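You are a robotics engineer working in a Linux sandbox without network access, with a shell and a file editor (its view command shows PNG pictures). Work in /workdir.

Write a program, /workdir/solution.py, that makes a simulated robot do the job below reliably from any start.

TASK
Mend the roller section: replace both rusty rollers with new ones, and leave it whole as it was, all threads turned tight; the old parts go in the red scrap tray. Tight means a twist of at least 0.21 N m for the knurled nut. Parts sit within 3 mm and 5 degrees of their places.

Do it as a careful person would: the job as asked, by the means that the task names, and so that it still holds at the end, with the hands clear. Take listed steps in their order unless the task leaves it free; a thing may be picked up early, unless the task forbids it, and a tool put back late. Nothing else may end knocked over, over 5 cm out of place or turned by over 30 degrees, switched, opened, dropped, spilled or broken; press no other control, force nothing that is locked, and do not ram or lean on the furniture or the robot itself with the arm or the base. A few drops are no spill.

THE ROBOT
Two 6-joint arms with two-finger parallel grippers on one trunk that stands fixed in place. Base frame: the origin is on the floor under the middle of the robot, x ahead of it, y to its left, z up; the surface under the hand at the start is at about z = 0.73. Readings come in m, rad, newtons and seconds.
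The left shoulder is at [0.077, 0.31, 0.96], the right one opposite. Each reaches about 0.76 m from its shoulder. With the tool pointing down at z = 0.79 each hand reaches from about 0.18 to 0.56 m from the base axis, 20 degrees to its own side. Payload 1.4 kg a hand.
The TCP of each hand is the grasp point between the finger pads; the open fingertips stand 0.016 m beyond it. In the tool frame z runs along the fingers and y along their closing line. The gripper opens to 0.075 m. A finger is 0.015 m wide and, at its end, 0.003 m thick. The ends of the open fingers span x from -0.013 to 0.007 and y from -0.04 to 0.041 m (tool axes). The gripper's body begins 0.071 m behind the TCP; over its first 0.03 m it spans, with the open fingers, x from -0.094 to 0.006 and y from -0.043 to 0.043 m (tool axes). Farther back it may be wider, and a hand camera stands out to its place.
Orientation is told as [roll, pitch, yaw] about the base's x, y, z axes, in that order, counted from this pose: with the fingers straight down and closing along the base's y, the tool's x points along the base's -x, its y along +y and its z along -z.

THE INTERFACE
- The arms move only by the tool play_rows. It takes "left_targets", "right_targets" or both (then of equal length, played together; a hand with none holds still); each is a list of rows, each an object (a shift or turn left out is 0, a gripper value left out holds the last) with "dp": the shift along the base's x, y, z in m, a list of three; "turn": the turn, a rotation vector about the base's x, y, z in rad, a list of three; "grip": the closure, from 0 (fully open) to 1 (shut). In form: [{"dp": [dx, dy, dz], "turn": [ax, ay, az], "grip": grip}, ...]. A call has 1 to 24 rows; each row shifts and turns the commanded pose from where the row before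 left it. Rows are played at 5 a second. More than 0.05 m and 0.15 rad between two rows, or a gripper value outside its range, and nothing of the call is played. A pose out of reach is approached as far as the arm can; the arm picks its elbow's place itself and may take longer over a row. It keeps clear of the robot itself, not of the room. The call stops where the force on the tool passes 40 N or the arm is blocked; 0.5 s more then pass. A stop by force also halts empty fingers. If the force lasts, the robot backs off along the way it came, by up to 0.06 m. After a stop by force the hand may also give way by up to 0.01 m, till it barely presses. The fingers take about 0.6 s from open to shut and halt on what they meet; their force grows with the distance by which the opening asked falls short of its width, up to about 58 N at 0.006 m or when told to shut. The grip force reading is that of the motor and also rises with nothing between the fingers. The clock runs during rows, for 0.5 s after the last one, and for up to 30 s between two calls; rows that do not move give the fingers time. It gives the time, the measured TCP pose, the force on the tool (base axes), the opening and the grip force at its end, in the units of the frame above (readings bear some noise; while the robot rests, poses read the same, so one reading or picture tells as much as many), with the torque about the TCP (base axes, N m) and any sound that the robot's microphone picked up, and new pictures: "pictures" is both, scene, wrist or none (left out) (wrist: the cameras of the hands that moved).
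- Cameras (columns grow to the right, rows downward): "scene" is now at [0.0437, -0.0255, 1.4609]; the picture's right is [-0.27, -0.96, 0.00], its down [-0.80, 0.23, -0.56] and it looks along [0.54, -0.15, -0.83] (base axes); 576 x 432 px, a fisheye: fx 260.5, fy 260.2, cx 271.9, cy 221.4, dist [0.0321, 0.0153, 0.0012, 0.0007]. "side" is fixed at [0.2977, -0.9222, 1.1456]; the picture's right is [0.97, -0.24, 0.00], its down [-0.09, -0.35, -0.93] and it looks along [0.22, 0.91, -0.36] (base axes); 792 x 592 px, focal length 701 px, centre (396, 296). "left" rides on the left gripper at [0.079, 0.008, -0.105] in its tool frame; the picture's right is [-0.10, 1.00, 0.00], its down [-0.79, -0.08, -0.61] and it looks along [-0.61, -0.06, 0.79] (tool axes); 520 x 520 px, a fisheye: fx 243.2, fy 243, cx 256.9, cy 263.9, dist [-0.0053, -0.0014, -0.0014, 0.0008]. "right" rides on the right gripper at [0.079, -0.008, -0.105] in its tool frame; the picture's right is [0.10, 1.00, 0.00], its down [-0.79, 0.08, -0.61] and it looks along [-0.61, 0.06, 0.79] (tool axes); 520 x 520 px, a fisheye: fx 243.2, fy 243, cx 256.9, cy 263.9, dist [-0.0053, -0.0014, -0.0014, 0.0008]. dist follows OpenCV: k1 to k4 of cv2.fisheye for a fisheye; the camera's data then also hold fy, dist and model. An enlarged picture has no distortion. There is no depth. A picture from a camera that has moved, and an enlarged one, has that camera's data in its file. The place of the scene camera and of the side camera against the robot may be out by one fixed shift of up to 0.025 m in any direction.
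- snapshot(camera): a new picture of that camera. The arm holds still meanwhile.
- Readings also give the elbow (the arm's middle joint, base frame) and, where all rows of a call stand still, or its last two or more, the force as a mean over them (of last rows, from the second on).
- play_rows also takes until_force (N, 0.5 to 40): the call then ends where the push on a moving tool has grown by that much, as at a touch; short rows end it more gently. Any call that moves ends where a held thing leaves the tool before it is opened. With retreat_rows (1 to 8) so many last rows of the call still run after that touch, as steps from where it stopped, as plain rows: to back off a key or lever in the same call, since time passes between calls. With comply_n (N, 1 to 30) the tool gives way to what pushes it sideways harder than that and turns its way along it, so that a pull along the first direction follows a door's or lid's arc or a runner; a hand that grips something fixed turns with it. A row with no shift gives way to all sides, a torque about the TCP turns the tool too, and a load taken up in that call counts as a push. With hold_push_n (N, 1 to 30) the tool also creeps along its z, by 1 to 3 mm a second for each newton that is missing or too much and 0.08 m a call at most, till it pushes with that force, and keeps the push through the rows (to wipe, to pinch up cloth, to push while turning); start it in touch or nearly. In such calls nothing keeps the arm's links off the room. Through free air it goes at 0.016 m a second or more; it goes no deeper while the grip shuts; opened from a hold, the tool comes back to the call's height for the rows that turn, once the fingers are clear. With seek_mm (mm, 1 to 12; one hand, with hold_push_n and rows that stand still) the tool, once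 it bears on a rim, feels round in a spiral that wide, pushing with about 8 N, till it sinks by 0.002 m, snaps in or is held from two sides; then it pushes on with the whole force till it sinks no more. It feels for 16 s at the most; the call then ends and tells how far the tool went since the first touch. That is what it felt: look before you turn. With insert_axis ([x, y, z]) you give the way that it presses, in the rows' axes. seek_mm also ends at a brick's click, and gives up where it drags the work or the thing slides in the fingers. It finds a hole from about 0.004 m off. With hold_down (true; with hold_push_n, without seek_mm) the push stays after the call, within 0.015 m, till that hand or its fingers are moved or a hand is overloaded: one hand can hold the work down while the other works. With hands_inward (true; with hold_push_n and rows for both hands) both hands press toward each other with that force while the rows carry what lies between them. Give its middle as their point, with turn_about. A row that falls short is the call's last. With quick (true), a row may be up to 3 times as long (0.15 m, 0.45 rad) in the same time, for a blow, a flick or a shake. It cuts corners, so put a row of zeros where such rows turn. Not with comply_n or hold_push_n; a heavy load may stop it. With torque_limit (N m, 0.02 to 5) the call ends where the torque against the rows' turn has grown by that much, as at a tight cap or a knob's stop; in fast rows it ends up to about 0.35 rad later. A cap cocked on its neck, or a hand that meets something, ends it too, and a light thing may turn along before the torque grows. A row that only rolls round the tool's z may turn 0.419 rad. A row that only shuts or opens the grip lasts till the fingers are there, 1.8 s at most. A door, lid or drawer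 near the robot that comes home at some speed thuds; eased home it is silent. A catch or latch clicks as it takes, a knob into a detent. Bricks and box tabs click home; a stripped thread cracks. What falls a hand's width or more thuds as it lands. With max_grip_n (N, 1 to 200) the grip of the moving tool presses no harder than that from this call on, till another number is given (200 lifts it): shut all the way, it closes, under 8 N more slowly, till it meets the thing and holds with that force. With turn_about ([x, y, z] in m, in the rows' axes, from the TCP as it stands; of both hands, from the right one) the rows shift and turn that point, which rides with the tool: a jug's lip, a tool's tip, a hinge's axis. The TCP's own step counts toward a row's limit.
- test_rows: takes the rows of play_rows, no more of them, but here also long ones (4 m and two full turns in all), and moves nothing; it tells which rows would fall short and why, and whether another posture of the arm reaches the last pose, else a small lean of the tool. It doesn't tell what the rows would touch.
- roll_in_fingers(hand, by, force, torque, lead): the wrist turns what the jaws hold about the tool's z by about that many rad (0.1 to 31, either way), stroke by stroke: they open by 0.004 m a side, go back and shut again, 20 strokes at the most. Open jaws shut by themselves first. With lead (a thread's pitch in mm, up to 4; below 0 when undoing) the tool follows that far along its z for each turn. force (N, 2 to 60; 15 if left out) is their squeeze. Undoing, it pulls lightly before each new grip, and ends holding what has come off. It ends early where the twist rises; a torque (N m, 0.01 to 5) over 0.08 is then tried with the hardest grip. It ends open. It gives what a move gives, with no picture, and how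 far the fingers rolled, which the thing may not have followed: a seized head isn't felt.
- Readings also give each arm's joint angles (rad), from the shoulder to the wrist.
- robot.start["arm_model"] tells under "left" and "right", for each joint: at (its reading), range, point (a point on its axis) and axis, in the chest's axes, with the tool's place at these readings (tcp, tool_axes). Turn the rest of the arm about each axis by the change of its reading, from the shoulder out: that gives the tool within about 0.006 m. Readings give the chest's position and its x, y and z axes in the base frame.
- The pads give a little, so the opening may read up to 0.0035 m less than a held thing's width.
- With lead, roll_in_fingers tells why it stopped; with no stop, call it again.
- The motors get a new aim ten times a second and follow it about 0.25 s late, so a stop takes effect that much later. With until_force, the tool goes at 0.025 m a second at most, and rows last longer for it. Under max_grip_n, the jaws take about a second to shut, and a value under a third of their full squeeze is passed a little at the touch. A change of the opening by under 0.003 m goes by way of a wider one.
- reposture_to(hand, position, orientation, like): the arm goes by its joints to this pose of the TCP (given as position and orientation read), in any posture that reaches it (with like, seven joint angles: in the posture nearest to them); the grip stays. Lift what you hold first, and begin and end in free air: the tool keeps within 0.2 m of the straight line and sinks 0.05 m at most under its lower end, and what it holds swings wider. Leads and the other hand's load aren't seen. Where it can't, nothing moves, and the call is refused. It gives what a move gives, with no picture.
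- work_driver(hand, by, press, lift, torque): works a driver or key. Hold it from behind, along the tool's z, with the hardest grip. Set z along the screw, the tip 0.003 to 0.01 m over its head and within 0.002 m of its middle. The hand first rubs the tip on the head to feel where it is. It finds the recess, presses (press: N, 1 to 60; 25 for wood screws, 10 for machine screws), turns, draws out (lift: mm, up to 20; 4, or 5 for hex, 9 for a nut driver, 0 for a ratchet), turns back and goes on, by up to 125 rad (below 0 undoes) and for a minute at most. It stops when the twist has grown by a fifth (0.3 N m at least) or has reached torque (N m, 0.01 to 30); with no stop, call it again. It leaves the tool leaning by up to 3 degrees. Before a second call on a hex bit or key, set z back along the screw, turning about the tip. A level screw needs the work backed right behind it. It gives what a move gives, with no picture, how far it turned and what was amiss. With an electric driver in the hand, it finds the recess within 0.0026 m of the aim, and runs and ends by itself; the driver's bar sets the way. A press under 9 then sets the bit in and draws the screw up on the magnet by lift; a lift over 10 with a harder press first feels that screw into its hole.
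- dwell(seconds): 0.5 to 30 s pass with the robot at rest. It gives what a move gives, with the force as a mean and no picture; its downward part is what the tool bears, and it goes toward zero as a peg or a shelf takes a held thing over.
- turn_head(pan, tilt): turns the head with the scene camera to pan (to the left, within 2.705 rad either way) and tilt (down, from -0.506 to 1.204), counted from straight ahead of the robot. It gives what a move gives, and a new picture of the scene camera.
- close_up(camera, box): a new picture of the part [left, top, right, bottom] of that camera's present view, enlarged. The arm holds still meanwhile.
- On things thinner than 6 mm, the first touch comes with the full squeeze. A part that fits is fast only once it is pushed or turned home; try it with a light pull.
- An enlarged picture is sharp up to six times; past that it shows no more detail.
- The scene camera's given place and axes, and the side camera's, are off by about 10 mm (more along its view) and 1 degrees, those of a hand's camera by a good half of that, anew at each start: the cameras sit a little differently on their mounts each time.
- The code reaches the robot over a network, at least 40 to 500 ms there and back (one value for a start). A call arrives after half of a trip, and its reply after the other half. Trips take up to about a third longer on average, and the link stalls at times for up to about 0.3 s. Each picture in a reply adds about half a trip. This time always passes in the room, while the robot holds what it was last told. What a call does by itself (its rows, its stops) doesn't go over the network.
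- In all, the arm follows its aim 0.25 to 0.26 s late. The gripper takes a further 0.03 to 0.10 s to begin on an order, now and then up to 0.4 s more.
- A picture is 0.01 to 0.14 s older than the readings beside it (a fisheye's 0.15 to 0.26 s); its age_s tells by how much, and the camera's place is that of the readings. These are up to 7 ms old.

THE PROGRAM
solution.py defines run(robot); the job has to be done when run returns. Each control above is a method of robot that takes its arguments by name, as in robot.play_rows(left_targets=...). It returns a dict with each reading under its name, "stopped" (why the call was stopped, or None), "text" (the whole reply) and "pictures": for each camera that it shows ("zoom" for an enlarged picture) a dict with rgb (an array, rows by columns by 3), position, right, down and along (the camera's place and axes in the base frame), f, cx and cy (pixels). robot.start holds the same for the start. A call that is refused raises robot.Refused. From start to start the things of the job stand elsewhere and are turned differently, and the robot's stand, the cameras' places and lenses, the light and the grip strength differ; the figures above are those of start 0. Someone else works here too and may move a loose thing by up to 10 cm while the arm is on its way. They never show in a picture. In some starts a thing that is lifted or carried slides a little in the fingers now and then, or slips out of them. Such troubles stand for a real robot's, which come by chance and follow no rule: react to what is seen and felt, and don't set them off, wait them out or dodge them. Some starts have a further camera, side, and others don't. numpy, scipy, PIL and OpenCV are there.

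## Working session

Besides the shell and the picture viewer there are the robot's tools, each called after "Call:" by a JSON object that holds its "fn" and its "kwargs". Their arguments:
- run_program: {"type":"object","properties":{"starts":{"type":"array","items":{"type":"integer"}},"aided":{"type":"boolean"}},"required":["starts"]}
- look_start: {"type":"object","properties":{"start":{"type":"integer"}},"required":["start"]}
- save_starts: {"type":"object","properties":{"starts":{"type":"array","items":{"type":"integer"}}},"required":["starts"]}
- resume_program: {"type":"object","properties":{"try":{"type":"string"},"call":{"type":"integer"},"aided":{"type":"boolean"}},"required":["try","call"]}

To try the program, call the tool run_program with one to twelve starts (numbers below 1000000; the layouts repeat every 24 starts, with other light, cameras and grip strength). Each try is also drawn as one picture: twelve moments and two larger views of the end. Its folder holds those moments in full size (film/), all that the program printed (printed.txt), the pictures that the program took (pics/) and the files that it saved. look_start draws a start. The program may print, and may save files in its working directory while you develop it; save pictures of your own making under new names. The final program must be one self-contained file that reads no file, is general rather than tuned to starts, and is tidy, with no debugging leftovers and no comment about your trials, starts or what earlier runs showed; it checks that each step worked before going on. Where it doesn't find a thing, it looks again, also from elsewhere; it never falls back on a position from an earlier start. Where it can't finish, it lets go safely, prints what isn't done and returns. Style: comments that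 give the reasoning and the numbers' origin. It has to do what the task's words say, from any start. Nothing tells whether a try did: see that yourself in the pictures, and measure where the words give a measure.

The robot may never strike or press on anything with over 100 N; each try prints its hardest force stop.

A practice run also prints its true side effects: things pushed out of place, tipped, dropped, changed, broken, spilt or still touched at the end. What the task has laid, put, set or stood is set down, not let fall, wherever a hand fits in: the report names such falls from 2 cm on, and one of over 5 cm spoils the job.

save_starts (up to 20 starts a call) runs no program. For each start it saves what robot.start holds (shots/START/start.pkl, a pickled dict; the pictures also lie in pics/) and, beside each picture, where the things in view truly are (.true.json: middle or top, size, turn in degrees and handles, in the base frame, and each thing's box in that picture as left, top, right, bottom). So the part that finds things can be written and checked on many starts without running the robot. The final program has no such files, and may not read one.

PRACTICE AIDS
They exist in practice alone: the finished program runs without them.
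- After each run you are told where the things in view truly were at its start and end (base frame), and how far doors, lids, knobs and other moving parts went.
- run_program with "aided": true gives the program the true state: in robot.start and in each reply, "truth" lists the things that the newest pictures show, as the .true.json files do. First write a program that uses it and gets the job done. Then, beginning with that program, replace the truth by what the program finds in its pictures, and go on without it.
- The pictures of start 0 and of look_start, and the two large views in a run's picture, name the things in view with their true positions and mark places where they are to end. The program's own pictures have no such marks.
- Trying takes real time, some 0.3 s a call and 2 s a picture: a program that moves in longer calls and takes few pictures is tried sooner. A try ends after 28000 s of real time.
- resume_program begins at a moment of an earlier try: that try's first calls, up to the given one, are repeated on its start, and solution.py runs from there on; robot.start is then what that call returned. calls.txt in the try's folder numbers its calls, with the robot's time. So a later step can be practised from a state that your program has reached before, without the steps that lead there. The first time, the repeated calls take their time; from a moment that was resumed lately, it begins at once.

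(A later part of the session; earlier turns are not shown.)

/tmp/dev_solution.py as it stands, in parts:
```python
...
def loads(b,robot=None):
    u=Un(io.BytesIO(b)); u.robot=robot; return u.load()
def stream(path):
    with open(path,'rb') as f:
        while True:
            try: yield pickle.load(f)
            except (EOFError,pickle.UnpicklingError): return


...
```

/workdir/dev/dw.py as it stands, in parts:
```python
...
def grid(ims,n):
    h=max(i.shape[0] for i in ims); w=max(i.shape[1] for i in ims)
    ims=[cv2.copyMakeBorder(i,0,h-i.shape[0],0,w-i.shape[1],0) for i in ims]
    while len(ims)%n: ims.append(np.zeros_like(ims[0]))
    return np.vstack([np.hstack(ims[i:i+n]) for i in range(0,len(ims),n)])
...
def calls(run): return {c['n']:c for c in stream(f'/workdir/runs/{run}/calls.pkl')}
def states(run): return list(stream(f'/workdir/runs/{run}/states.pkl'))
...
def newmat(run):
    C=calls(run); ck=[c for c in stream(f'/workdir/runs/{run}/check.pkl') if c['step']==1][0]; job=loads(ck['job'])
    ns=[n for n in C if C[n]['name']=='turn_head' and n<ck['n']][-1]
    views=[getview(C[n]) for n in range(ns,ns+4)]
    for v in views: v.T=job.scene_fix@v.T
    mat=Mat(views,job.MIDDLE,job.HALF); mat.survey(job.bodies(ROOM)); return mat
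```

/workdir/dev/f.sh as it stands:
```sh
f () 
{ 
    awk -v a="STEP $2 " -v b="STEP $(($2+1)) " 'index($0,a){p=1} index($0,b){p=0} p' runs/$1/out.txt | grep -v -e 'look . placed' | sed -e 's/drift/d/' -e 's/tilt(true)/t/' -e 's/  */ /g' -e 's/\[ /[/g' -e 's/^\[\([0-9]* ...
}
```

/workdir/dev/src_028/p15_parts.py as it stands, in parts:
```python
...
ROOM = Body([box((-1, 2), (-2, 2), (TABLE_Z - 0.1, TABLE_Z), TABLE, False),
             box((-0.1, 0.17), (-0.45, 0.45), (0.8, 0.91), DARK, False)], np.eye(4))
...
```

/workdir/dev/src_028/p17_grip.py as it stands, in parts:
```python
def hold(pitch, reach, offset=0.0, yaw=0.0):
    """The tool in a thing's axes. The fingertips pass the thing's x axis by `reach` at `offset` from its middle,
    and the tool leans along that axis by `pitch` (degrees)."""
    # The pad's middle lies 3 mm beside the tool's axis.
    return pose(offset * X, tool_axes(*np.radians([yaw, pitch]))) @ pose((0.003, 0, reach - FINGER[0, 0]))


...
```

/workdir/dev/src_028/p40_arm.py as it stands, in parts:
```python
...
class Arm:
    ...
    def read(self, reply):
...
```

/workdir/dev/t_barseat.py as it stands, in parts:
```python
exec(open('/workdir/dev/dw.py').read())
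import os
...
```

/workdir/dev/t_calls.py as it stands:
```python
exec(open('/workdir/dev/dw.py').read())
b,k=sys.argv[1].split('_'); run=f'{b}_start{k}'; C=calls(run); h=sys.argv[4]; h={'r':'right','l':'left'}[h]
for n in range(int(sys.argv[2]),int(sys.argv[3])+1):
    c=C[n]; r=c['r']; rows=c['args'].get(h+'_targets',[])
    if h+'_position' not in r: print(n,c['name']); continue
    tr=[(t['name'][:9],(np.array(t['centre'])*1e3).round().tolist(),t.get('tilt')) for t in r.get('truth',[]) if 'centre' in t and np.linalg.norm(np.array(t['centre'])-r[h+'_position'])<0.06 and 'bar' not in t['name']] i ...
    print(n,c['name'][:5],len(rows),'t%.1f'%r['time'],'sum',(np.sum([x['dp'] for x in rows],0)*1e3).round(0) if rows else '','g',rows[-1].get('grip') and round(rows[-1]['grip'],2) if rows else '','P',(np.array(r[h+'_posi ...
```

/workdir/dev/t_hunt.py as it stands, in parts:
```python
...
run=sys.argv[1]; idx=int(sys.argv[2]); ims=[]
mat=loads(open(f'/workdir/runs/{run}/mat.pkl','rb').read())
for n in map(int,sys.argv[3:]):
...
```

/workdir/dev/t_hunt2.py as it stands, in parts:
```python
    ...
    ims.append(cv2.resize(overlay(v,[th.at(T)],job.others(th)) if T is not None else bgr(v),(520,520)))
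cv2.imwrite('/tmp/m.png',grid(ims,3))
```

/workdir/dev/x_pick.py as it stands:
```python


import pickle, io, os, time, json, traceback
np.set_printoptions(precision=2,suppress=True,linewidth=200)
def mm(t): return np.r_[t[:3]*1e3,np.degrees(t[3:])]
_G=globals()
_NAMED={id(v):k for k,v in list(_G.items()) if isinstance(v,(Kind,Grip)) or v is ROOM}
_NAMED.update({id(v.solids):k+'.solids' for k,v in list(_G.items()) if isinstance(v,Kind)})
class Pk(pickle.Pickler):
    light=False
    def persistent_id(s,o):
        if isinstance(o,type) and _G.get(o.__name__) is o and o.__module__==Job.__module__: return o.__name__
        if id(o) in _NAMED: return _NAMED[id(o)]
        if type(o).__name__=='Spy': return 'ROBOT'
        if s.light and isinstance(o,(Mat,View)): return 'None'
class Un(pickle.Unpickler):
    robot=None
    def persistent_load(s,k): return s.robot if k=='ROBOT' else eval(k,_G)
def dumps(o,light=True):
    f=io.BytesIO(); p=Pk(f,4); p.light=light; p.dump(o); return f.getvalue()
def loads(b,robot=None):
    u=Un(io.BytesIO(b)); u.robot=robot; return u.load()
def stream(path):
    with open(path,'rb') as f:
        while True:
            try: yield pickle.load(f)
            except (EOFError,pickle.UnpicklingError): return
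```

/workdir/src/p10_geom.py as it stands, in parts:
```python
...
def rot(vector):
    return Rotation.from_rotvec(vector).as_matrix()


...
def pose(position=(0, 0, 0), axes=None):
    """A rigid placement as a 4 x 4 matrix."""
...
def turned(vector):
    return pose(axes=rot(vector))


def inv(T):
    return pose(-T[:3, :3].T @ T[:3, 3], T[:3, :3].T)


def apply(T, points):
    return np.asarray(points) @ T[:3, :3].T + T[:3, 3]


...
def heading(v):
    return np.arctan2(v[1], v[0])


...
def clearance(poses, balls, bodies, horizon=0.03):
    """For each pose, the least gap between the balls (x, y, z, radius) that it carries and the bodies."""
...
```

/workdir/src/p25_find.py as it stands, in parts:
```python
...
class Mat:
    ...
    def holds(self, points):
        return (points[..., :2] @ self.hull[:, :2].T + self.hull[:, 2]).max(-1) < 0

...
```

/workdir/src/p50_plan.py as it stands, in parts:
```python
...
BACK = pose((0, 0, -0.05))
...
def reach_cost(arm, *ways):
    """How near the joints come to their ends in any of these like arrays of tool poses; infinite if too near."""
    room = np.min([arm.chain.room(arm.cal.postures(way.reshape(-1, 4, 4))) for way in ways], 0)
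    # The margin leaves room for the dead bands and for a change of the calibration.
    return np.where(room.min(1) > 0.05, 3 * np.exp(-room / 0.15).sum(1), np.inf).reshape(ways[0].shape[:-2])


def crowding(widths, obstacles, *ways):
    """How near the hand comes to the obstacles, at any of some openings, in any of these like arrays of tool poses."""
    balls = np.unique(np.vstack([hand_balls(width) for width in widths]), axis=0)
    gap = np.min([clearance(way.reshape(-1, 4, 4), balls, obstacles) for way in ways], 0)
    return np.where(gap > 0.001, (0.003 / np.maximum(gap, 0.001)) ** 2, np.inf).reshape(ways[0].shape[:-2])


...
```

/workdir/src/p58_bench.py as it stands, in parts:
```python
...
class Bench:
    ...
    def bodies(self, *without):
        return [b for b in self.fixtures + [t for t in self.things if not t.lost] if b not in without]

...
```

```bash
cd /workdir; . dev/f.sh; grep -h -A1 -E ' RAKE' runs/029_*/out.txt | grep -v '^--' | sed -e 's/  */ /g' -e 's/\[ /[/g' -e 's/^\[\([0-9]*\) [0-9]*\]/\1/' -e 's/err.*//' | grep -v '^[0-9]* *$' | awk '!s[$2 $3 $4 $5 $6 $7]++' | cut -c1-200 | head -50
```

```text
134 RAKE bar [-112.3 -54.2 9. -88.8 -0. ] cost 3.5 tip [-108. -57. 18.] z [0.26 0.01 -0.97] 
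136 look r placed 0.76 [0.8 -0.4 -1.1 -0.1 0.1 0. ]
407 RAKE new roller [-125. 44.9 20. -88.7 0.8] cost 1.7 tip [-115. 48. 40.] z [0.26 0.01 -0.97] 
412 look l placed 0.88 [-0.1 -0.8 -0.5 -0.2 0.1 -0. ]
1550 RAKE bar [-114.5 -58.3 9.5 -89.6 -0. ] cost 4.0 tip [-110. -61. 19.] z [0.26 0. -0.97] 
1552 look r placed 0.74 [0.3 0.2 -0.1 -0. 0. 0. ]
1561 RAKE bar [-120.3 -58.6 9.8 -89.9 -0. ] cost 5.7 tip [-108. -62. 19.] z [0.26 0. -0.97] 
1563 look r placed 0.75 [0.3 0.1 0. -0. -0. 0. ]
93 RAKE new roller [-124. 49.2 20. -89.2 -0.5] cost inf tip [-124. 52. 40.] z [-0. -0. -1.] 
87 RAKE new roller [-123.4 38.7 20. -90. -0.8] cost 1.5 tip [-113. 42. 40.] z [0.26 0. -0.97] 
89 look l placed 0.84 [0.3 0.2 0. -0. -0. -0. ]
161 RAKE bar [-116.8 -56.3 9. -89.1 -0. ] cost 13.3 tip [-109. -53. 18.] z [0.26 0. -0.97] 
163 look l placed 0.81 [0. 0.3 -0.4 0. 0. -0. ]
91 RAKE new roller [-123.3 43.8 20. 90. -0.5] cost 1.5 tip [-113. 47. 40.] z [0.26 -0. -0.97] 
93 look l placed 0.87 [-0.2 0.3 -0.1 0. 0. -0.1]
1056 RAKE bar [-113.7 40.9 9. 89.4 0.1] cost inf tip [-114. 38. 18.] z [-0. 0. -1.] 
209 RAKE bar [101.7 -4.1 9. 89.9 -0. ] cost inf tip [102. -7. 18.] z [0. 0. -1.] 
130 RAKE bar [-111.4 -37. 9. 89.3 0. ] cost 2.8 tip [-107. -40. 18.] z [0.5 -0.01 -0.87] 
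132 look r placed 0.80 [0.4 -0.1 -0.7 -0.1 0.1 0.1]
301 RAKE bar [-117.2 -12.4 9. 89.1 0.1] cost 0.8 tip [-109. -16. 18.] z [0.26 -0. -0.97] 
303 look r placed 0.76 [-0. -0.2 -0.3 -0. -0.1 -0. ]
369 RAKE bar [181.1 373.4 9. 87.5 0.1] cost 7.0 tip [193. 376. 18.] z [0.5 -0.02 -0.87] 
371 look l unplaced 0.00 [0. 0. 0. 0. 0. 0.]
424 RAKE new roller [-125.2 -44.8 20. 87.5 0.6] cost 1.5 tip [-115. -48. 40.] z [0.26 -0.01 -0.97] 
426 look r placed 0.82 [-1.2 0.2 -0.1 0. -0. -0. ]
133 RAKE new roller [-128. -46. 20. -89.4 -0.4] cost 1.9 tip [-118. -49. 40.] z [-0. 0. -1.] 
135 look r placed 0.79 [-0.4 -0.3 -0.1 -0.1 0. -0.1]
89 RAKE bar [-112.2 47.3 9. -89.7 -0. ] cost 2.1 tip [-108. 44. 18.] z [0.26 0. -0.97] 
91 look r placed 0.80 [0.5 -0.6 -1.4 -0.1 0.1 -0.1]
164 RAKE new roller [-128.7 52.5 20. 89.7 -0.5] cost 0.6 tip [-109. 55. 40.] z [0.26 -0. -0.97] 
169 look l placed 0.80 [-0.1 0.1 -0.5 -0. 0. -0. ]
89 RAKE bar [-112.9 -49.9 9.2 -89.9 0. ] cost 1.9 tip [-109. -53. 18.] z [0.26 0. -0.97] 
91 look r placed 0.74 [0.2 -0.8 -1.8 -0.1 0.2 -0. ]
```

```bash
cd /workdir; . dev/f.sh; grep -h PINS runs/029_*/out.txt | sed 's/  */ /g' | cut -c1-100; W=150 f 029_start103 8 | head -12; W=150 f 029_start99 8 | tail -22 | uniq -f1
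```

```text
[94 270] PINS [-93. -1. 69.] yaw -89.0 tilt 0 misfit 1.98
[96 275] PINS [-93. -1. 69.] yaw -89.0 tilt 0 misfit 1.91
[98 280] PINS [-93. -1. 69.] yaw -89.0 tilt 0 misfit 1.94
[120 597] PINS [-93. 0. 59.] yaw -90.0 tilt 0 misfit 0.18
[125 620] PINS [-93. 0. 59.] yaw -90.0 tilt 0 misfit 0.21
[127 625] PINS [-93. 0. 59.] yaw -90.0 tilt 0 misfit 0.10
[123 446] PINS [-93. -1.1 59. ] yaw -90.0 tilt 0 misfit 0.14
[125 451] PINS [-93. -1.1 59. ] yaw -90.0 tilt 0 misfit 0.19
[127 457] PINS [-93. -1.1 59. ] yaw -90.0 tilt 0 misfit 0.15
[93 282] PINS [-93. 0. 71.] yaw 88.0 tilt 5 misfit 2.74
[95 287] PINS [-93. 0. 71.] yaw 88.0 tilt 5 misfit 2.64
[97 291] PINS [-93. 0. 71.] yaw 88.0 tilt 5 misfit 2.60
[93 272] PINS [-93. 0. 69.] yaw 88.0 tilt 0 misfit 1.99
[95 278] PINS [-93. 0. 69.] yaw 88.0 tilt 0 misfit 1.93
[97 282] PINS [-93. 0. 69.] yaw 88.0 tilt 0 misfit 2.00
[406 1277] PINS [-94. 0. 59.] yaw -90.0 tilt 180 misfit 0.19
[408 1282] PINS [-94. 0. 59.] yaw -90.0 tilt 180 misfit 0.37
[410 1287] PINS [-94. 0. 59.] yaw -90.0 tilt 180 misfit 0.35
74 STEP 8 roller
74 plan new roller[l off-3 p-0 t0]
78 locate new roller 91 [67.8 370.9 27.6 -11.6 -0.6] moved [0.1 8.7 -0.4 0. 0.1 0.1] err [0.8 1.9 -0.4] yaw 0.4 t 0.0
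78 reach False 
78 plan new roller[l off-3 p-0 t0]
80 locate new roller 94 [67.5 371.6 27.2 -11.6 -0.2] moved [-0.4 0.7 -0.8 -0.1 -0.4 -0. ] err [0.5 2.6 -0.8] yaw 0.4 t 0.0
81 reach True [0.2 -0.3 0.3 0. 0.1 0.1]
85 grasp new roller w 39.4 [66.8 372.2 73.3 -11.5 -0.4] slid [-0.4 -0.4 -1.9 -0. 0.2 0. ] err [-0.2 3.2 1.3] yaw 0.5 t 0.0
88 grasp new roller 76/76 w 39.4 [-123.5 48.5 85.9 89.9 0.5] slid [-0. -0. 0.2 0. -0.4 -0. ] err [0.5 -0.5 -0.1] yaw -0.1 t 12.0
91 DROPPED new roller [-124. 50. 20.] yaw 0.0 tilt 12
91 MEND
91 SEARCH new roller
132 grasp bar 59/65 w 17.9 [-66.5 -521.3 62.5 0.2 -1.5] slid [-0.2 -1. -11.4 -0.8 1.5 0.1] err [1.5 -4.3 12.5] yaw -89.8 t 89.0
132 lower False [-66.5 -521.3 62.5 0.2 -1.5] F [-0.1, -0.4, -5.2]
132 SETBACK the bar can't be set down as it is held
137 lower False [-106.2 -489.2 115.9 0.3 -1.3] F [0.3, -0.6, -0.3]
137 SETBACK the bar can't be set down as it is held
140 lower False [-138.7 -460.3 166. 0.5 -1.2] F [0.1, 0.4, -0.3]
140 SETBACK the bar can't be set down as it is held
142 lower False [-138.7 -460.4 166.2 0.5 -1.3] F [-0.4, 0.1, -2.3]
142 SETBACK the bar can't be set down as it is held
144 lower False [-138.7 -460.3 166.4 0.4 -1.2] F [-1.2, 1.0, -3.3]
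144 SETBACK the bar can't be set down as it is held
146 lower False [-138.5 -460.5 166.6 0.4 -1.2] F [0.0, 0.3, -2.7]
146 SETBACK the bar can't be set down as it is held
148 lower False [-138.4 -460.6 166.7 0.4 -1.2] F [0.3, 1.2, -2.3]
148 SETBACK the bar can't be set down as it is held
148 RESULT drop GIVEUP the bar can't be set down as it is held [-140. -460. 156.] yaw 0.0 tilt 90
148 DONE
```

```bash
cd /workdir; . dev/f.sh; W=170 f 029_start106 10 | sed -n '8,40p' | cut -c1-150; W=150 f 029_start99 8 | sed -n '8,32p'
```

```text
147 found [-198.4 -249.3 9. 89.1 0. ] err [-0.1 -0.1 1. ] yaw -89.9 t 90.0
147 TIPPED [-198.3 -249.3 8. ] yaw 89.0 tilt 90
147 plan bar[l off6 p-12 t0]
149 locate bar 39/37/17/24/24/31/58/60/50/51/32/21/37/38/28/26/12/16/36/10/29/29/35/33/12/22/1/12/29/8/8/10/6 [-198.9 -248.4 10. 88.9 -0. ] moved [-1.
150 reach True [0.1 0.8 -0.6 0.2 -0. -0.1]
154 grasp bar 86 w 18.0 [-197.9 -245.2 59.8 89. 0.6] slid [0.9 1.3 -8. -0.4 0.3 0.1] err [-0.3 3.3 9.8] yaw -90.0 t 90.0
156 grasp bar 77/77 w 18.0 [-117. -50. 73.4 -89.3 0.4] slid [0.3 -0. -0.3 0.2 -0. -0.1] err [0.7 5.5 8.4] yaw 89.7 t 89.0
159 DROPPED bar [-117.7 -55.5 8. ] yaw -89.0 tilt 90
159 MEND
159 SEARCH bar
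161 found [-116.8 -56.3 9. -89.1 -0. ] err [0.9 -0.8 1. ] yaw 89.9 t 90.0
161 RAKE bar [-116.8 -56.3 9. -89.1 -0. ] cost 13.3 tip [-109. -53. 18.] z [0.26 0. -0.97] err [0.9 -0.8 1. ] yaw 89.9 t 90.0
167 [-109. -52. 18.] F[-1. -1. 1.] [-113. -53. 15.] F[-3. -0. 4.] [-160. -50. 9.] F[2. -0. -2.] [-160. -50. 59.] F[1. 1. -3.]
167 SETBACK no way was found to move the bar
170 SEARCH bar
173 found [-129.8 -57.1 10. -88.2 -0. ] err [-0. -2.3 2. ] yaw 89.8 t 90.0
173 plan bar[l off6 p-12 t7]
175 locate bar 48/48/32/42/0/58/60/59/61/40/48/33/24/43/46/1/21/19/16/14/30/18/23/7/10/12/16 [-129.9 -61.2 12.3 -88.3 -0. ] moved [2.8 -3. 2.3 -0.1 0.
177 reach True [-0.4 -0.1 -0.3 0.1 -0. -0. ]
181 grasp bar 57/74 w 17.8 [-129.6 -60.8 56.6 -88.2 1.2] slid [-1. 0.7 -2.4 -7.5 1.4 1.8] err [0.2 -6. 6.6] yaw 89.8 t 90.0
182 ! stopped in row 7 (left hand): the held thing left the tool; the commanded pose is now the measured one [('stopped in row 7 (left hand)', 'the he
182 SETBACK stopped in row 7 (left hand): the held thing left the tool; the commanded pose is now the 
182 lower failed [-125.3 -78. 133. -85.4 7.1] F [0.7, 0.6, -0.4]
186 SEARCH bar
188 found [-131.7 -54. 9. -88.9 0. ] err [-0.5 0.8 1. ] yaw -89.9 t 90.0
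188 plan bar[l off6 p-12 t5]
190 locate bar 50/49/28/40/0/61/62/67/68/58/59/41/41/28/44/47/8/3/18/5/0/37/24/14/39/45/8/16/34/10/41/18/21/15/26 [-131.8 -56. 11.5 -88.9 -0.1] moved 
191 reach True [-0.8 1.1 0. 0. -0. -0.1]
195 grasp bar 62/76 w 17.9 [-130.9 -44.2 59.8 -89. 0.1] slid [10.1 1.5 -8.6 -5.4 0.2 1.2] err [0.2 10.6 9.8] yaw 90.0 t 90.0
198 look l unplaced 0.00 [0. 0. 0. 0. 0. 0.]
198 grasp bar 77/72 w 18.0 [-604.6 -390.3 64.2 -69.4 5. ] slid [6.6 -0.2 -1.2 0.6 11.5 -0.1] err [0.3 19.4 6.2] yaw -89.4 t 24.0
202 lower True [-601.1 -392.6 11.6 -58.9 1.5] F [-0.1, 0.6, -1.7]
203 ! [('heard', 'thud, thud')]
87 SEARCH bar
89 found [-112.9 -49.9 9.2 -89.9 0. ] err [0.1 0.1 0.2] yaw -89.9 t 0.0
89 RAKE bar [-112.9 -49.9 9.2 -89.9 0. ] cost 1.9 tip [-109. -53. 18.] z [0.26 0. -0.97] err [0.1 0.1 0.2] yaw -89.9 t 0.0
96 [-108. -53. 18.] F[-2. -2. 2.] [-109. -53. 17.] F[-0. -0. 3.] [-168. -61. 7.] F[2. 2. -2.] [-168. -61. 57.] F[2. 0. -2.]
96 SETBACK no way was found to move the bar
99 SEARCH bar
103 found [-131.7 -52. 10.3 -89.9 0. ] err [-0.7 -2. 2.3] yaw -89.9 t 90.0
103 plan bar[r off-3 p-0 t-5]
106 locate bar 50/41/18/20/0/58/58/47/47/56/57/39/39/60/60/34/16/26/31/59/59/60/57/18/19/12/11/16/28/15 [-131.9 -49. 11.5 89.9 0.1] moved [-0.2 3. 1.2
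108 reach True [0.1 0. 0.5 0.1 -0.1 0.1]
112 grasp bar 78/82 w 17.7 [-131.7 -46.9 60.2 -89.9 -1. ] slid [-2.7 -0.9 -7.2 5.8 1. -0.4] err [0.3 3.1 10.2] yaw -89.9 t 92.0
115 look r unplaced 0.00 [0. 0. 0. 0. -0. -0.]
115 grasp bar 62/73 w 17.7 [-66.7 -501.4 64.7 0.3 0.1] slid [-0.1 0.1 -1. -0.8 -0. -0. ] err [0.3 3.6 12.7] yaw 89.3 t 131.0
118 lower True [-68. -503.5 22.5 -0.1 -0.3] F [-3.2, 1.7, 4.9]
120 SEARCH bar
124 look r unplaced 0.00 [0. 0. 0. 0. 0. 0.]
124 found [-69. -520.5 10.7 0.3 -0. ] err [-1. -4.5 2.7] yaw -89.7 t 90.0
124 plan bar[r off-6 p12 t0]
126 locate bar 34/36/36/21/26/64/66/59/59/67/63/38/39/44/45/12/28/28/29/20/7/29/46/48/67/66/9 [-64.6 -519.7 9. 0.2 -0. ] moved [4.4 0.8 -1.7 0. 0. -0.
128 reach True [-0.1 -0.5 0.2 0. -0.2 -0.2]
132 grasp bar 59/65 w 17.9 [-66.5 -521.3 62.5 0.2 -1.5] slid [-0.2 -1. -11.4 -0.8 1.5 0.1] err [1.5 -4.3 12.5] yaw -89.8 t 89.0
132 lower False [-66.5 -521.3 62.5 0.2 -1.5] F [-0.1, -0.4, -5.2]
132 lower False [-66.5 -521.3 62.5 0.2 -1.5] F [-0.1, -0.4, -5.2]
132 SETBACK the bar can't be set down as it is held
137 lower False [-106.2 -489.2 115.9 0.3 -1.3] F [0.3, -0.6, -0.3]
```

View /workdir/runs/029_start106/film.png

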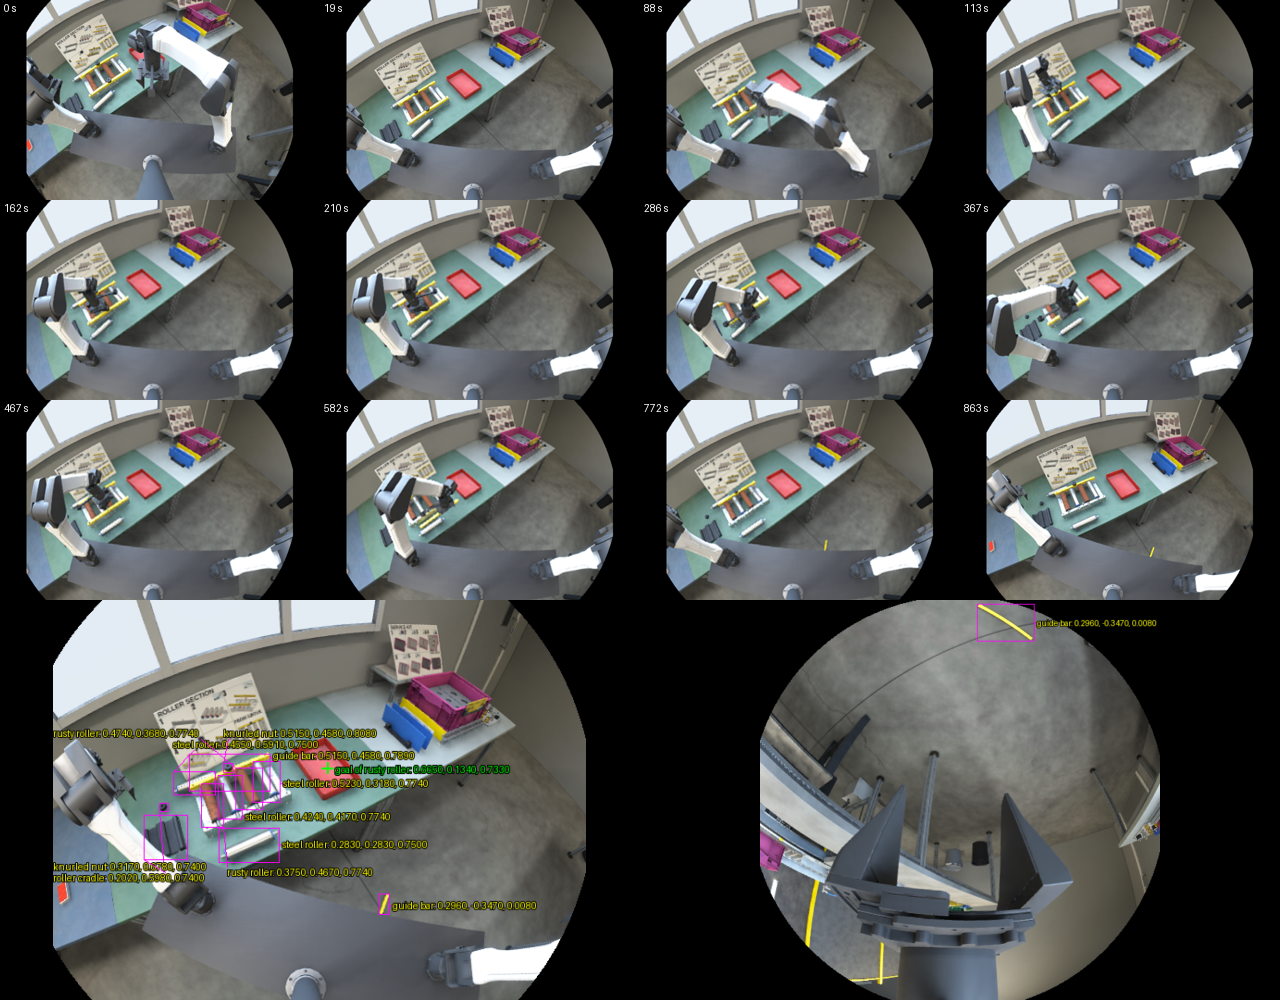

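```bash
cd /workdir; sed -n 60,100p dev/dw.py; cat > /tmp/t2.py <<'EOF'
exec(open('/workdir/dev/dw.py').read())
ims=[]
for d in sorted(glob.glob('/workdir/runs/029_*')):
    m=loads(open(d+'/mat.pkl','rb').read()); job=loads(list(stream(d+'/check.pkl'))[1]['job'])
    im=np.dstack([np.uint8(np.clip(m.space*3000,0,200))]*3); im[~m.holds(m.points)]=(60,0,0)
    for b in job.bodies(ROOM):
        p=(apply(b.T,[(x,y,0) for x,y in ((b.low[0],b.low[1]),(b.high[0],b.low[1]),(b.high[0],b.high[1]),(b.low[0],b.high[1]))])[:,:2]-m.points[0,0,:2])/m.cell
        cv2.polylines(im,[np.int32(p)],True,(0,0,255))
    im=np.ascontiguousarray(np.transpose(im,(1,0,2))[::-1,::-1]); cv2.putText(im,d.split('start')[1],(5,20),0,0.7,(0,255,255),2); ims.append(im)
cv2.imwrite('/tmp/m.png',grid(ims,4))
EOF
python3 /tmp/t2.py
```

```text
    return job,arm,v
def drawmap(job,extra=(),size=520):
    F=job.frame.T; im=np.zeros((size,int(size*1.9),3),np.uint8); sc=size/0.75
    def px(p): p=np.asarray(p); return np.stack([im.shape[1]/2-(p[...,1]-0.05)*sc,size-(p[...,0]-0.1)*sc],-1)
    g=np.mgrid[0:im.shape[0],0:im.shape[1]]; P=np.stack([0.1+(size-g[0])/sc,0.05+(im.shape[1]/2-g[1])/sc],-1)
    r=job.mat.room(P); im[...,1]=np.clip(r*4000,0,110)+30*(r>0)
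    for b,col in [(b,(255,255,255)) for b in job.bodies(ROOM)]+[(b,(0,255,255)) for b in job.reserved.values()]+[(b,(0,0,255)) for b in extra]:
        c=[(x,y,0) for x,y in ((b.low[0],b.low[1]),(b.high[0],b.low[1]),(b.high[0],b.high[1]),(b.low[0],b.high[1]))]
        cv2.polylines(im,[px(apply(b.T,c)).astype(np.int32)],True,col,1)
    return im

def newmat(run):
    C=calls(run); ck=[c for c in stream(f'/workdir/runs/{run}/check.pkl') if c['step']==1][0]; job=loads(ck['job'])
    ns=[n for n in C if C[n]['name']=='turn_head' and n<ck['n']][-1]
    views=[getview(C[n]) for n in range(ns,ns+4)]
    for v in views: v.T=job.scene_fix@v.T
    mat=Mat(views,job.MIDDLE,job.HALF); mat.survey(job.bodies(ROOM)); return mat
```

View /tmp/m.png

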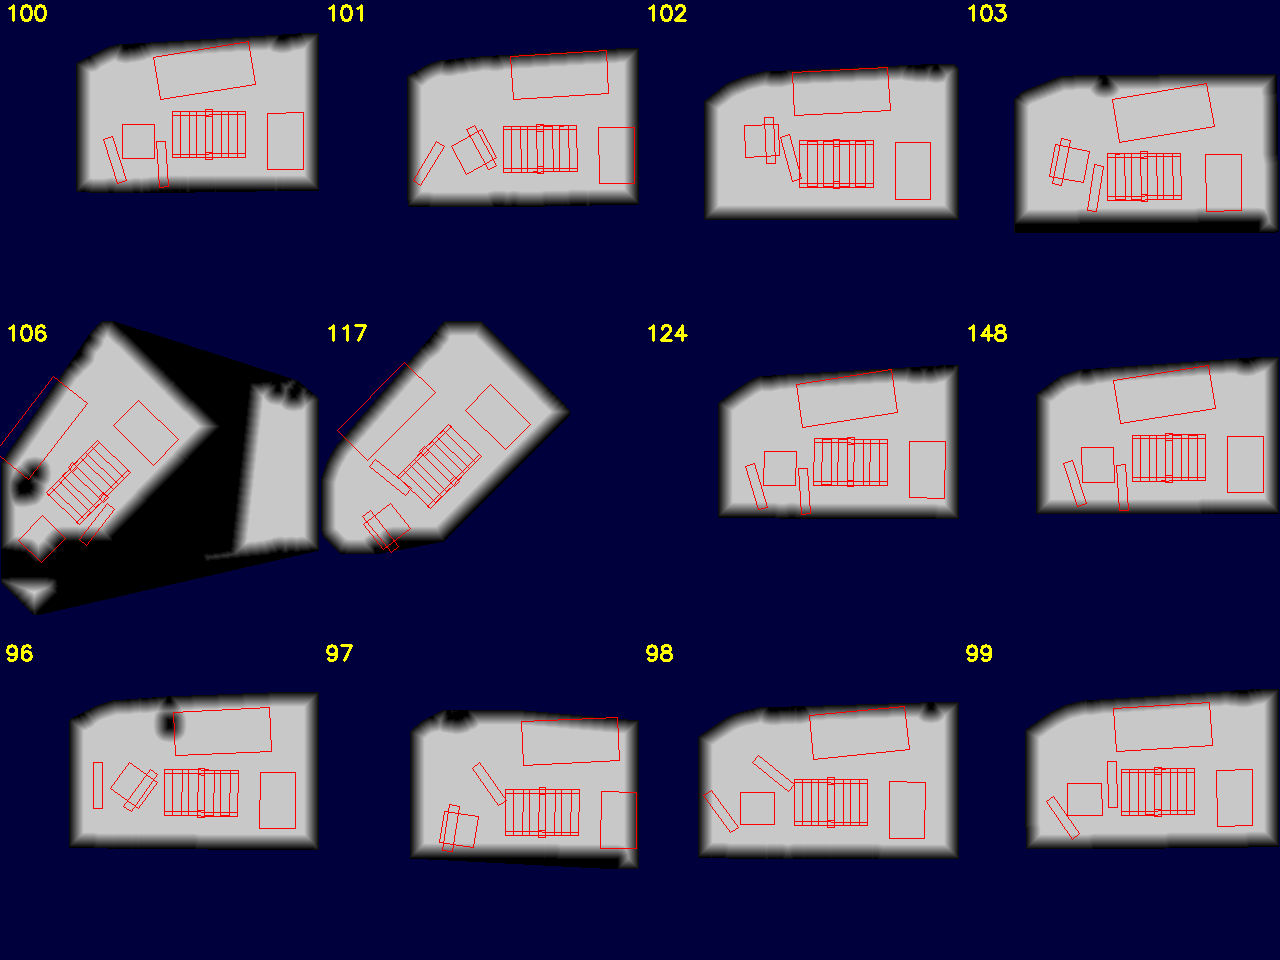

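```bash
cd /workdir; cat > /tmp/t3.py <<'EOF'
exec(open('/workdir/dev/dw.py').read())
for run,n,idx,uv in (('029_start103',328,4,(-0.113,-0.043,0.009)),('029_start117',1056,4,(-0.1137,0.041,0.009)),('029_start103',93,10,(-0.124,0.049,0.02))):
    st=[s for s in states(run) if s['n']<=n][-1]; job=loads(st['job']); t=job.things[idx]
    if idx==10: t=job.spares[0]
    t.T=job.frame.T@pose(uv,rot(Z*1.57)); t.lost=False; grip=t.kind.grip
    print(run,[ (b.kind.name,(apply(inv(job.frame.T),b.T[:3,3])*1e3).round()) for b in job.things if not b.seated and not b.lost])
    for arm in job.arms:
        ob=job.bodies(t)
        for yaw in heading(t.T[:3,0])+np.array([0,np.pi]):
            T=pose(t.T[:3,3],rot(Z*yaw)); room=clearance((T@pose(0.03*Y))[None],grip.balls,[b for b in ob if b is not ROOM],0.06)[0]
            if room<0.004: print('  room',room); continue
            S=np.array([T@pose((0,-back*grip.size,t.high[2]))@turned(-X*np.radians(lean))@hold(p,0,0,tu) for back,lean,p,tu in itertools.product((0,0.25,0.5,0.75),(0,15,30),(0,25,45),(0,180))])
            E=pose(T[:3,1]*0.045)@S
            print('  ',arm.name,'room %.3f'%room,'reach',[np.isfinite(reach_cost(arm,w)).sum() for w in (S,E,S@BACK)],'crowd',[np.isfinite(crowding([0.],ob,w)).sum() for w in (S,E,S@BACK)],'both',np.isfinite(reach_cost(arm,S,E,S@BACK)+crowding([0.],ob,S,E,S@BACK)).sum())
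C=calls('029_start103'); last=None
for n,c in C.items():
    for t in c['r'].get('truth',[]):
        if t['name']=='steel roller' and t['centre'][0]<0.33 and t['centre']!=last: last=t['centre']; print(n,last,t['yaw'])
EOF
python3 /tmp/t3.py; for r in 96 98 102; do grep -E -A8 ' RAKE bar' runs/029_start$r/out.txt | grep -E 'RAKE|found|\] F\[' | sed -e 's/  */ /g' -e 's/\[ /[/g' | cut -c1-160; done
```

```text
029_start103 [('bar', array([-113.,  -43.,    9.])), ('nut', array([ -93., -503.,   15.])), ('scrap tray', array([ -28., -334.,   -0.])), ('cradle', array([ 60., 326.,   0.])), ('new roller', array([-124.,   49.,   20.])), ('new roller', array([-48., 214.,  20.]))]
  room -0.008605598323048946
  room -0.008083623815780613
  room -0.008605598323048946
  room -0.008083623815780613
029_start117 [('bar', array([-114.,   41.,    9.])), ('nut', array([-107.,  222.,   15.])), ('scrap tray', array([ -31., -334.,   -0.])), ('cradle', array([-22., 346.,   0.])), ('new roller', array([-172.,  -47.,   17.])), ('new roller', array([-17., 382.,  28.]))]
  room -0.004218296601815734
  room -0.008819458518659803
  room -0.004218296601815734
  room -0.008819458518659803
029_start103 [('nut', array([ -93., -503.,   15.])), ('scrap tray', array([ -31., -347.,    0.])), ('cradle', array([ 60., 326.,   0.])), ('new roller', array([-124.,   49.,   20.])), ('new roller', array([-48., 214.,  20.]))]
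   right room 0.033 reach [np.int64(36), np.int64(36), np.int64(36)] crowd [np.int64(11), np.int64(12), np.int64(34)] both 0
  room -0.027052548048516988
   left room 0.033 reach [np.int64(36), np.int64(36), np.int64(36)] crowd [np.int64(11), np.int64(12), np.int64(34)] both 0
  room -0.027052548048516988
87 [0.271, 0.009, 0.816] -180.0
89 [0.271, 0.01, 0.75] 180.0
303 [0.117, 0.028, 0.338] 56.0
304 [0.263, 0.494, 0.02] -44.0
[130 353] RAKE bar [-111.4 -37. 9. 89.3 0. ] cost 2.8 tip [-107. -40. 18.] z [0.5 -0.01 -0.87] err [-0.4 -0. 0. ] yaw -89.7 tilt(true) 0.0
[136 384] [-107. -40. 18.] F[-2. -0. 1.] [-108. -40. 18.] F[-0. 1. 10.] [-168. -46. 3.] F[1. 1. -3.] [-168. -46. 52.] F[-1. -0. -2.]
[136 384] SETBACK no way was found to move the bar
[141 395] found [-136. -36.6 9. 88.7 -0. ] err [1. 0.4 1. ] yaw 89.7 tilt(true) 90.0
[301 849] RAKE bar [-117.2 -12.4 9. 89.1 0.1] cost 0.8 tip [-109. -16. 18.] z [0.26 -0. -0.97] err [-0.2 -0.4 0. ] yaw -89.9 tilt(true) 180.0
[310 886] [-108. -14. 19.] F[-3. -2. 1.] [-110. -15. 16.] F[-0. 0. 10.] [-168. -21. 5.] F[2. 1. -1.] [-168. -21. 55.] F[0. 0. -3.]
[310 886] SETBACK no way was found to move the bar
[315 896] found [-142.7 -11.4 9.1 88.5 -0. ] err [0.3 0.6 1.1] yaw 89.5 tilt(true) 90.0
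[369 1097] RAKE bar [181.1 373.4 9. 87.5 0.1] cost 7.0 tip [193. 376. 18.] z [0.5 -0.02 -0.87] err [-0.9 1.4 0. ] yaw 89.5 tilt(true) 0.0
[375 1120] [193. 377. 19.] F[-7. 0. 1.] [192. 376. 11.] F[-4. 0. 8.] [146. 377. 14.] F[8. 0. 2.] [147. 377. 65.] F[-0. 2. -3.]
[375 1120] SETBACK no way was found to move the bar
[380 1132] found [135.1 375.5 9.2 -89.1 0.1] err [0.1 1.5 0.2] yaw 89.9 tilt(true) 0.0
[89 270] RAKE bar [-112.2 47.3 9. -89.7 -0. ] cost 2.1 tip [-108. 44. 18.] z [0.26 0. -0.97] err [-0.2 0.3 -0. ] yaw -89.7 tilt(true) 0.0
[95 298] [-108. 45. 20.] F[-2. -2. 1.] [-109. 44. 17.] F[-1. 1. 12.] [-158. 40. 8.] F[1. 1. -0.] [-158. 39. 57.] F[-0. -0. -2.]
[95 298] SETBACK no way was found to move the bar
[100 308] found [-136.5 52.7 9. 89.7 0.1] err [-0.5 5.7 1. ] yaw 89.7 tilt(true) 90.0
[134 348] RAKE bar [-112.3 -54.2 9. -88.8 -0. ] cost 3.5 tip [-108. -57. 18.] z [0.26 0.01 -0.97] err [-0.3 -0.2 -0. ] yaw -89.8 tilt(true) 0.0
[140 376] [-109. -58. 18.] F[-1. -0. 2.] [-110. -57. 17.] F[0. -0. 4.] [-166. -66. 8.] F[1. 1. -2.] [-165. -65. 58.] F[-0. 1. -2.]
[140 376] SETBACK no way was found to move the bar
[145 386] found [-132.6 -53.6 9.3 -89.4 0. ] err [0.4 0.4 1.3] yaw 89.6 tilt(true) 90.0
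[1550 3837] RAKE bar [-114.5 -58.3 9.5 -89.6 -0. ] cost 4.0 tip [-110. -61. 19.] z [0.26 0. -0.97] err [-0.5 0.7 1.5] yaw 89.4 tilt(true) 90.0
[1556 3870] [-113. -63. 19.] F[-0. 1. 2.] [-116. -62. 16.] F[-1. 0. 4.] [-171. -72. 8.] F[1. 2. -3.] [-167. -69. 59.] F[-1. -0. -2.]
[1556 3870] SETBACK no way was found to move the bar
[1561 3879] found [-120.3 -58.6 9.8 -89.9 -0. ] err [-0.3 1.4 1.8] yaw -89.9 tilt(true) 90.0
[1561 3879] RAKE bar [-120.3 -58.6 9.8 -89.9 -0. ] cost 5.7 tip [-108. -62. 19.] z [0.26 0. -0.97] err [-0.3 1.4 1.8] yaw -89.9 tilt(true) 90.0
[1567 3912] [-109. -62. 20.] F[0. -0. 2.] [-112. -62. 16.] F[-2. 0. 8.] [-172. -70. 9.] F[2. 2. -1.] [-169. -69. 60.] F[-0. 0. -2.]
[1567 3912] SETBACK no way was found to move the bar
[1573 3925] found [-131.2 -58.1 10. 89.5 0. ] err [-0.2 2.9 2. ] yaw -89.5 tilt(true) 90.0
```

```bash
cd /workdir; python3 dev/t_calls.py 029_100 144 168 r | cut -c1-170; python3 dev/t_calls.py 029_100 129 135 r | cut -c1-170; python3 - <<'EOF'
exec(open('/workdir/dev/dw.py').read())
C=calls('029_start100')
for n in (156,159,166): print(C[n]['r']['text'][:420].replace('\n',' | '))
EOF
```

```text
144 play_ 12 t464.4 sum [1. 0. 1.] g None P [ 632.2 -154.2  793.9] w35.7 G 0.1 F [0.6, 0.3, 1.6]   
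145 play_ 3 t465.6 sum [ 6.  4. 23.] g 1.0 P [ 634.3 -151.5  795.9] w18.4 G 53.7 F [-3.6, -1.3, -1.6]   
146 play_ 24 t471.1 sum [23. 12. 47.] g None P [ 644.5 -148.5  812.6] w17.4 G 54.0 F [11.8, 0.0, -3.0]   
147 play_ 24 t476.5 sum [-14. -15. -47.] g None P [ 622.4 -156.3  778.6] w16.9 G 54.2 F [-2.7, -0.4, -3.2]   
148 play_ 12 t479.5 sum [ 1.  1. 11.] g None P [ 618.2 -157.3  777.8] w16.6 G 53.8 F [2.3, 1.4, -5.3]   
149 play_ 24 t484.8 sum [ 3. 13. 50.] g None P [ 651.4 -147.6  826.7] w17.0 G 53.9 F [6.0, 0.6, -7.2]   
150 play_ 24 t490.2 sum [-34. -19. -88.] g None P [ 630.7 -155.4  796.4] w16.4 G 54.4 F [2.1, 0.7, 3.5]   
151 play_ 14 t493.6 sum [ 1.  4. 12.] g None P [ 634.5 -154.6  804.2] w16.4 G 54.5 F [6.2, 0.6, 5.1]   
152 play_ 24 t499.1 sum [33. 19. 93.] g None P [ 638.1 -150.3  812.3] w16.3 G 54.1 F [3.9, 1.3, -11.8]   
153 play_ 24 t504.5 sum [-37. -20. -89.] g None P [ 634.8 -154.5  812. ] w15.6 G 54.3 F [4.1, 1.8, 1.1]   
154 play_ 11 t507.3 sum [16. -3. 34.] g None P [ 621.4 -157.   809.5] w15.6 G 54.1 F [-2.3, 0.7, -3.2]   
155 play_ 24 t512.7 sum [21. 16. 63.] g None P [ 634.9 -149.2  844.7] w15.6 G 54.2 F [5.9, 0.4, -3.3]   
156 play_ 24 t518.4 sum [-36. -20. -96.] g None P [ 672.6 -148.7  936.1] w15.6 G 53.7 F [-0.1, 0.1, 1.4] stopped in row 24 (right hand): the arm   
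157 dwell 0 t519.5 sum  g  P [ 666.1 -152.   920.1] w15.2 G 53.8 F [2.9, -0.1, 1.2]   
158 dwell 0 t520.5 sum  g  P [ 652.7 -153.8  884.2] w15.2 G 53.9 F [6.6, 0.4, -1.3]   
159 dwell 0 t521.5 sum  g  P [ 639.8 -155.6  859.5] w15.5 G 53.8 F [-6.3, -2.3, 2.8] stopped (right hand): the arm was blocke  
160 dwell 0 t522.5 sum  g  P [ 623.  -158.4  832.7] w15.1 G 53.9 F [-35.5, -6.3, 3.8] stopped (right hand): the arm was blocke  
161 dwell 0 t524.0 sum  g  P [ 621.6 -156.2  803.5] w15.7 G 52.5 F [-36.6, -4.8, 6.7] stopped (right hand): the arm was blocke  
162 dwell 0 t525.5 sum  g  P [ 623.8 -156.6  805.6] w15.2 G 53.9 F [-34.2, -5.1, 10.9] stopped (right hand): the arm was blocke  
163 dwell 0 t527.5 sum  g  P [ 621.8 -158.   800.4] w15.2 G 54.2 F [-45.6, -1.8, 14.1] stopped (right hand): the arm was blocke  
164 dwell 0 t528.1 sum  g  P [ 621.7 -158.6  800.9] w15.2 G 53.2 F [-45.2, 0.8, 14.2] stopped (right hand): the arm was blocke  
165 repos 0 t529.7 sum  g  P [ 621.6 -159.1  800.9] w15.2 G 53.9 F [-47.8, 2.4, 15.1] stopped (right hand): the arm was blocke  
166 play_ 10 t530.4 sum [19.  8. 61.] g None P [ 622.3 -159.3  800.9] w15.2 G 54.1 F [-42.1, 1.1, 16.3] stopped in row 1 (right hand): the arm w  
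167 dwell 0 t532.2 sum  g  P [ 622.1 -159.5  800.8] w15.2 G 54.3 F [-45.9, 0.9, 15.7] stopped (right hand): the arm was blocke  
168 dwell 0 t532.9 sum  g  P [ 622.1 -159.5  800.8] w15.2 G 53.8 F [-45.2, 1.4, 15.8] stopped (right hand): the arm was blocke  
129 snapshot
130 play_ 7 t431.6 sum [ -2.  -3. -23.] g None P [ 344.  -376.4  743.8] w27.1 G 54.0 F [-1.1, -1.6, 8.1]   
131 play_ 4 t433.0 sum [-7. -0. -5.] g None P [ 343.7 -377.2  743.8] w27.1 G 54.1 F [-2.3, -0.2, 10.5]   
132 dwell 0 t434.0 sum  g  P [ 343.7 -377.2  743.8] w27.1 G 54.1 F [-1.2, 0.0, 10.2]   
133 play_ 3 t434.8 sum [14. -1. 15.] g 0.31 P [ 340.6 -374.2  742.7] w39.8 G 0.1 F [0.3, 0.3, 0.2] stopped in row 2 (right hand): the force  
134 dwell 0 t435.9 sum  g  P [ 340.6 -374.2  742.8] w39.8 G 0.1 F [-1.0, 0.2, -0.4]   
135 dwell 0 t437.0 sum  g  P [ 340.7 -374.2  742.8] w39.8 G 0.1 F [-1.0, 0.3, -0.6]   
time: 518.4 | left_position: [0.121, 0.628, 1.0085] | left_orientation: [0.054, -0.344, 1.258] | left_contact_force: [0.5, -0.3, -0.8] | left_torque: [0.0, -0.01, 0.02] | left_grip_width: 0.0749 | left_gripper_force: 0.0 | left_joint angles: [-1.365, 0.082, 0.0, 1.623, 1.087, 1.588, -0.099] | left_elbow: [0.0673, 0.3408, 1.2209] | right_position: [0.6726, -0.1487, 0.9361] | right_orientation: [-0.565, -0.619, 1.834] | right_contact_force:
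time: 521.5 | left_position: [0.1211, 0.628, 1.0085] | left_orientation: [0.054, -0.344, 1.258] | left_contact_force: [-0.5, 0.1, 0.3] | left_mean force: [-0.02, -0.04, -0.12] | left_torque: [0.0, -0.02, 0.01] | left_grip_width: 0.0749 | left_gripper_force: 0.1 | left_joint angles: [-1.365, 0.082, 0.0, 1.623, 1.087, 1.588, -0.099] | left_elbow: [0.0673, 0.3408, 1.2209] | right_position: [0.6398, -0.1556, 0.8595] | right_orientation: [-0.2
time: 530.4 | left_position: [0.121, 0.628, 1.0084] | left_orientation: [0.054, -0.344, 1.258] | left_contact_force: [0.1, -0.3, 0.2] | left_torque: [0.01, 0.0, 0.01] | left_grip_width: 0.0749 | left_gripper_force: 0.1 | left_joint angles: [-1.365, 0.082, 0.0, 1.623, 1.087, 1.588, -0.099] | left_elbow: [0.0673, 0.3408, 1.2209] | right_position: [0.6223, -0.1593, 0.8009] | right_orientation: [-0.141, -0.943, 1.651] | right_contact_force: [
```

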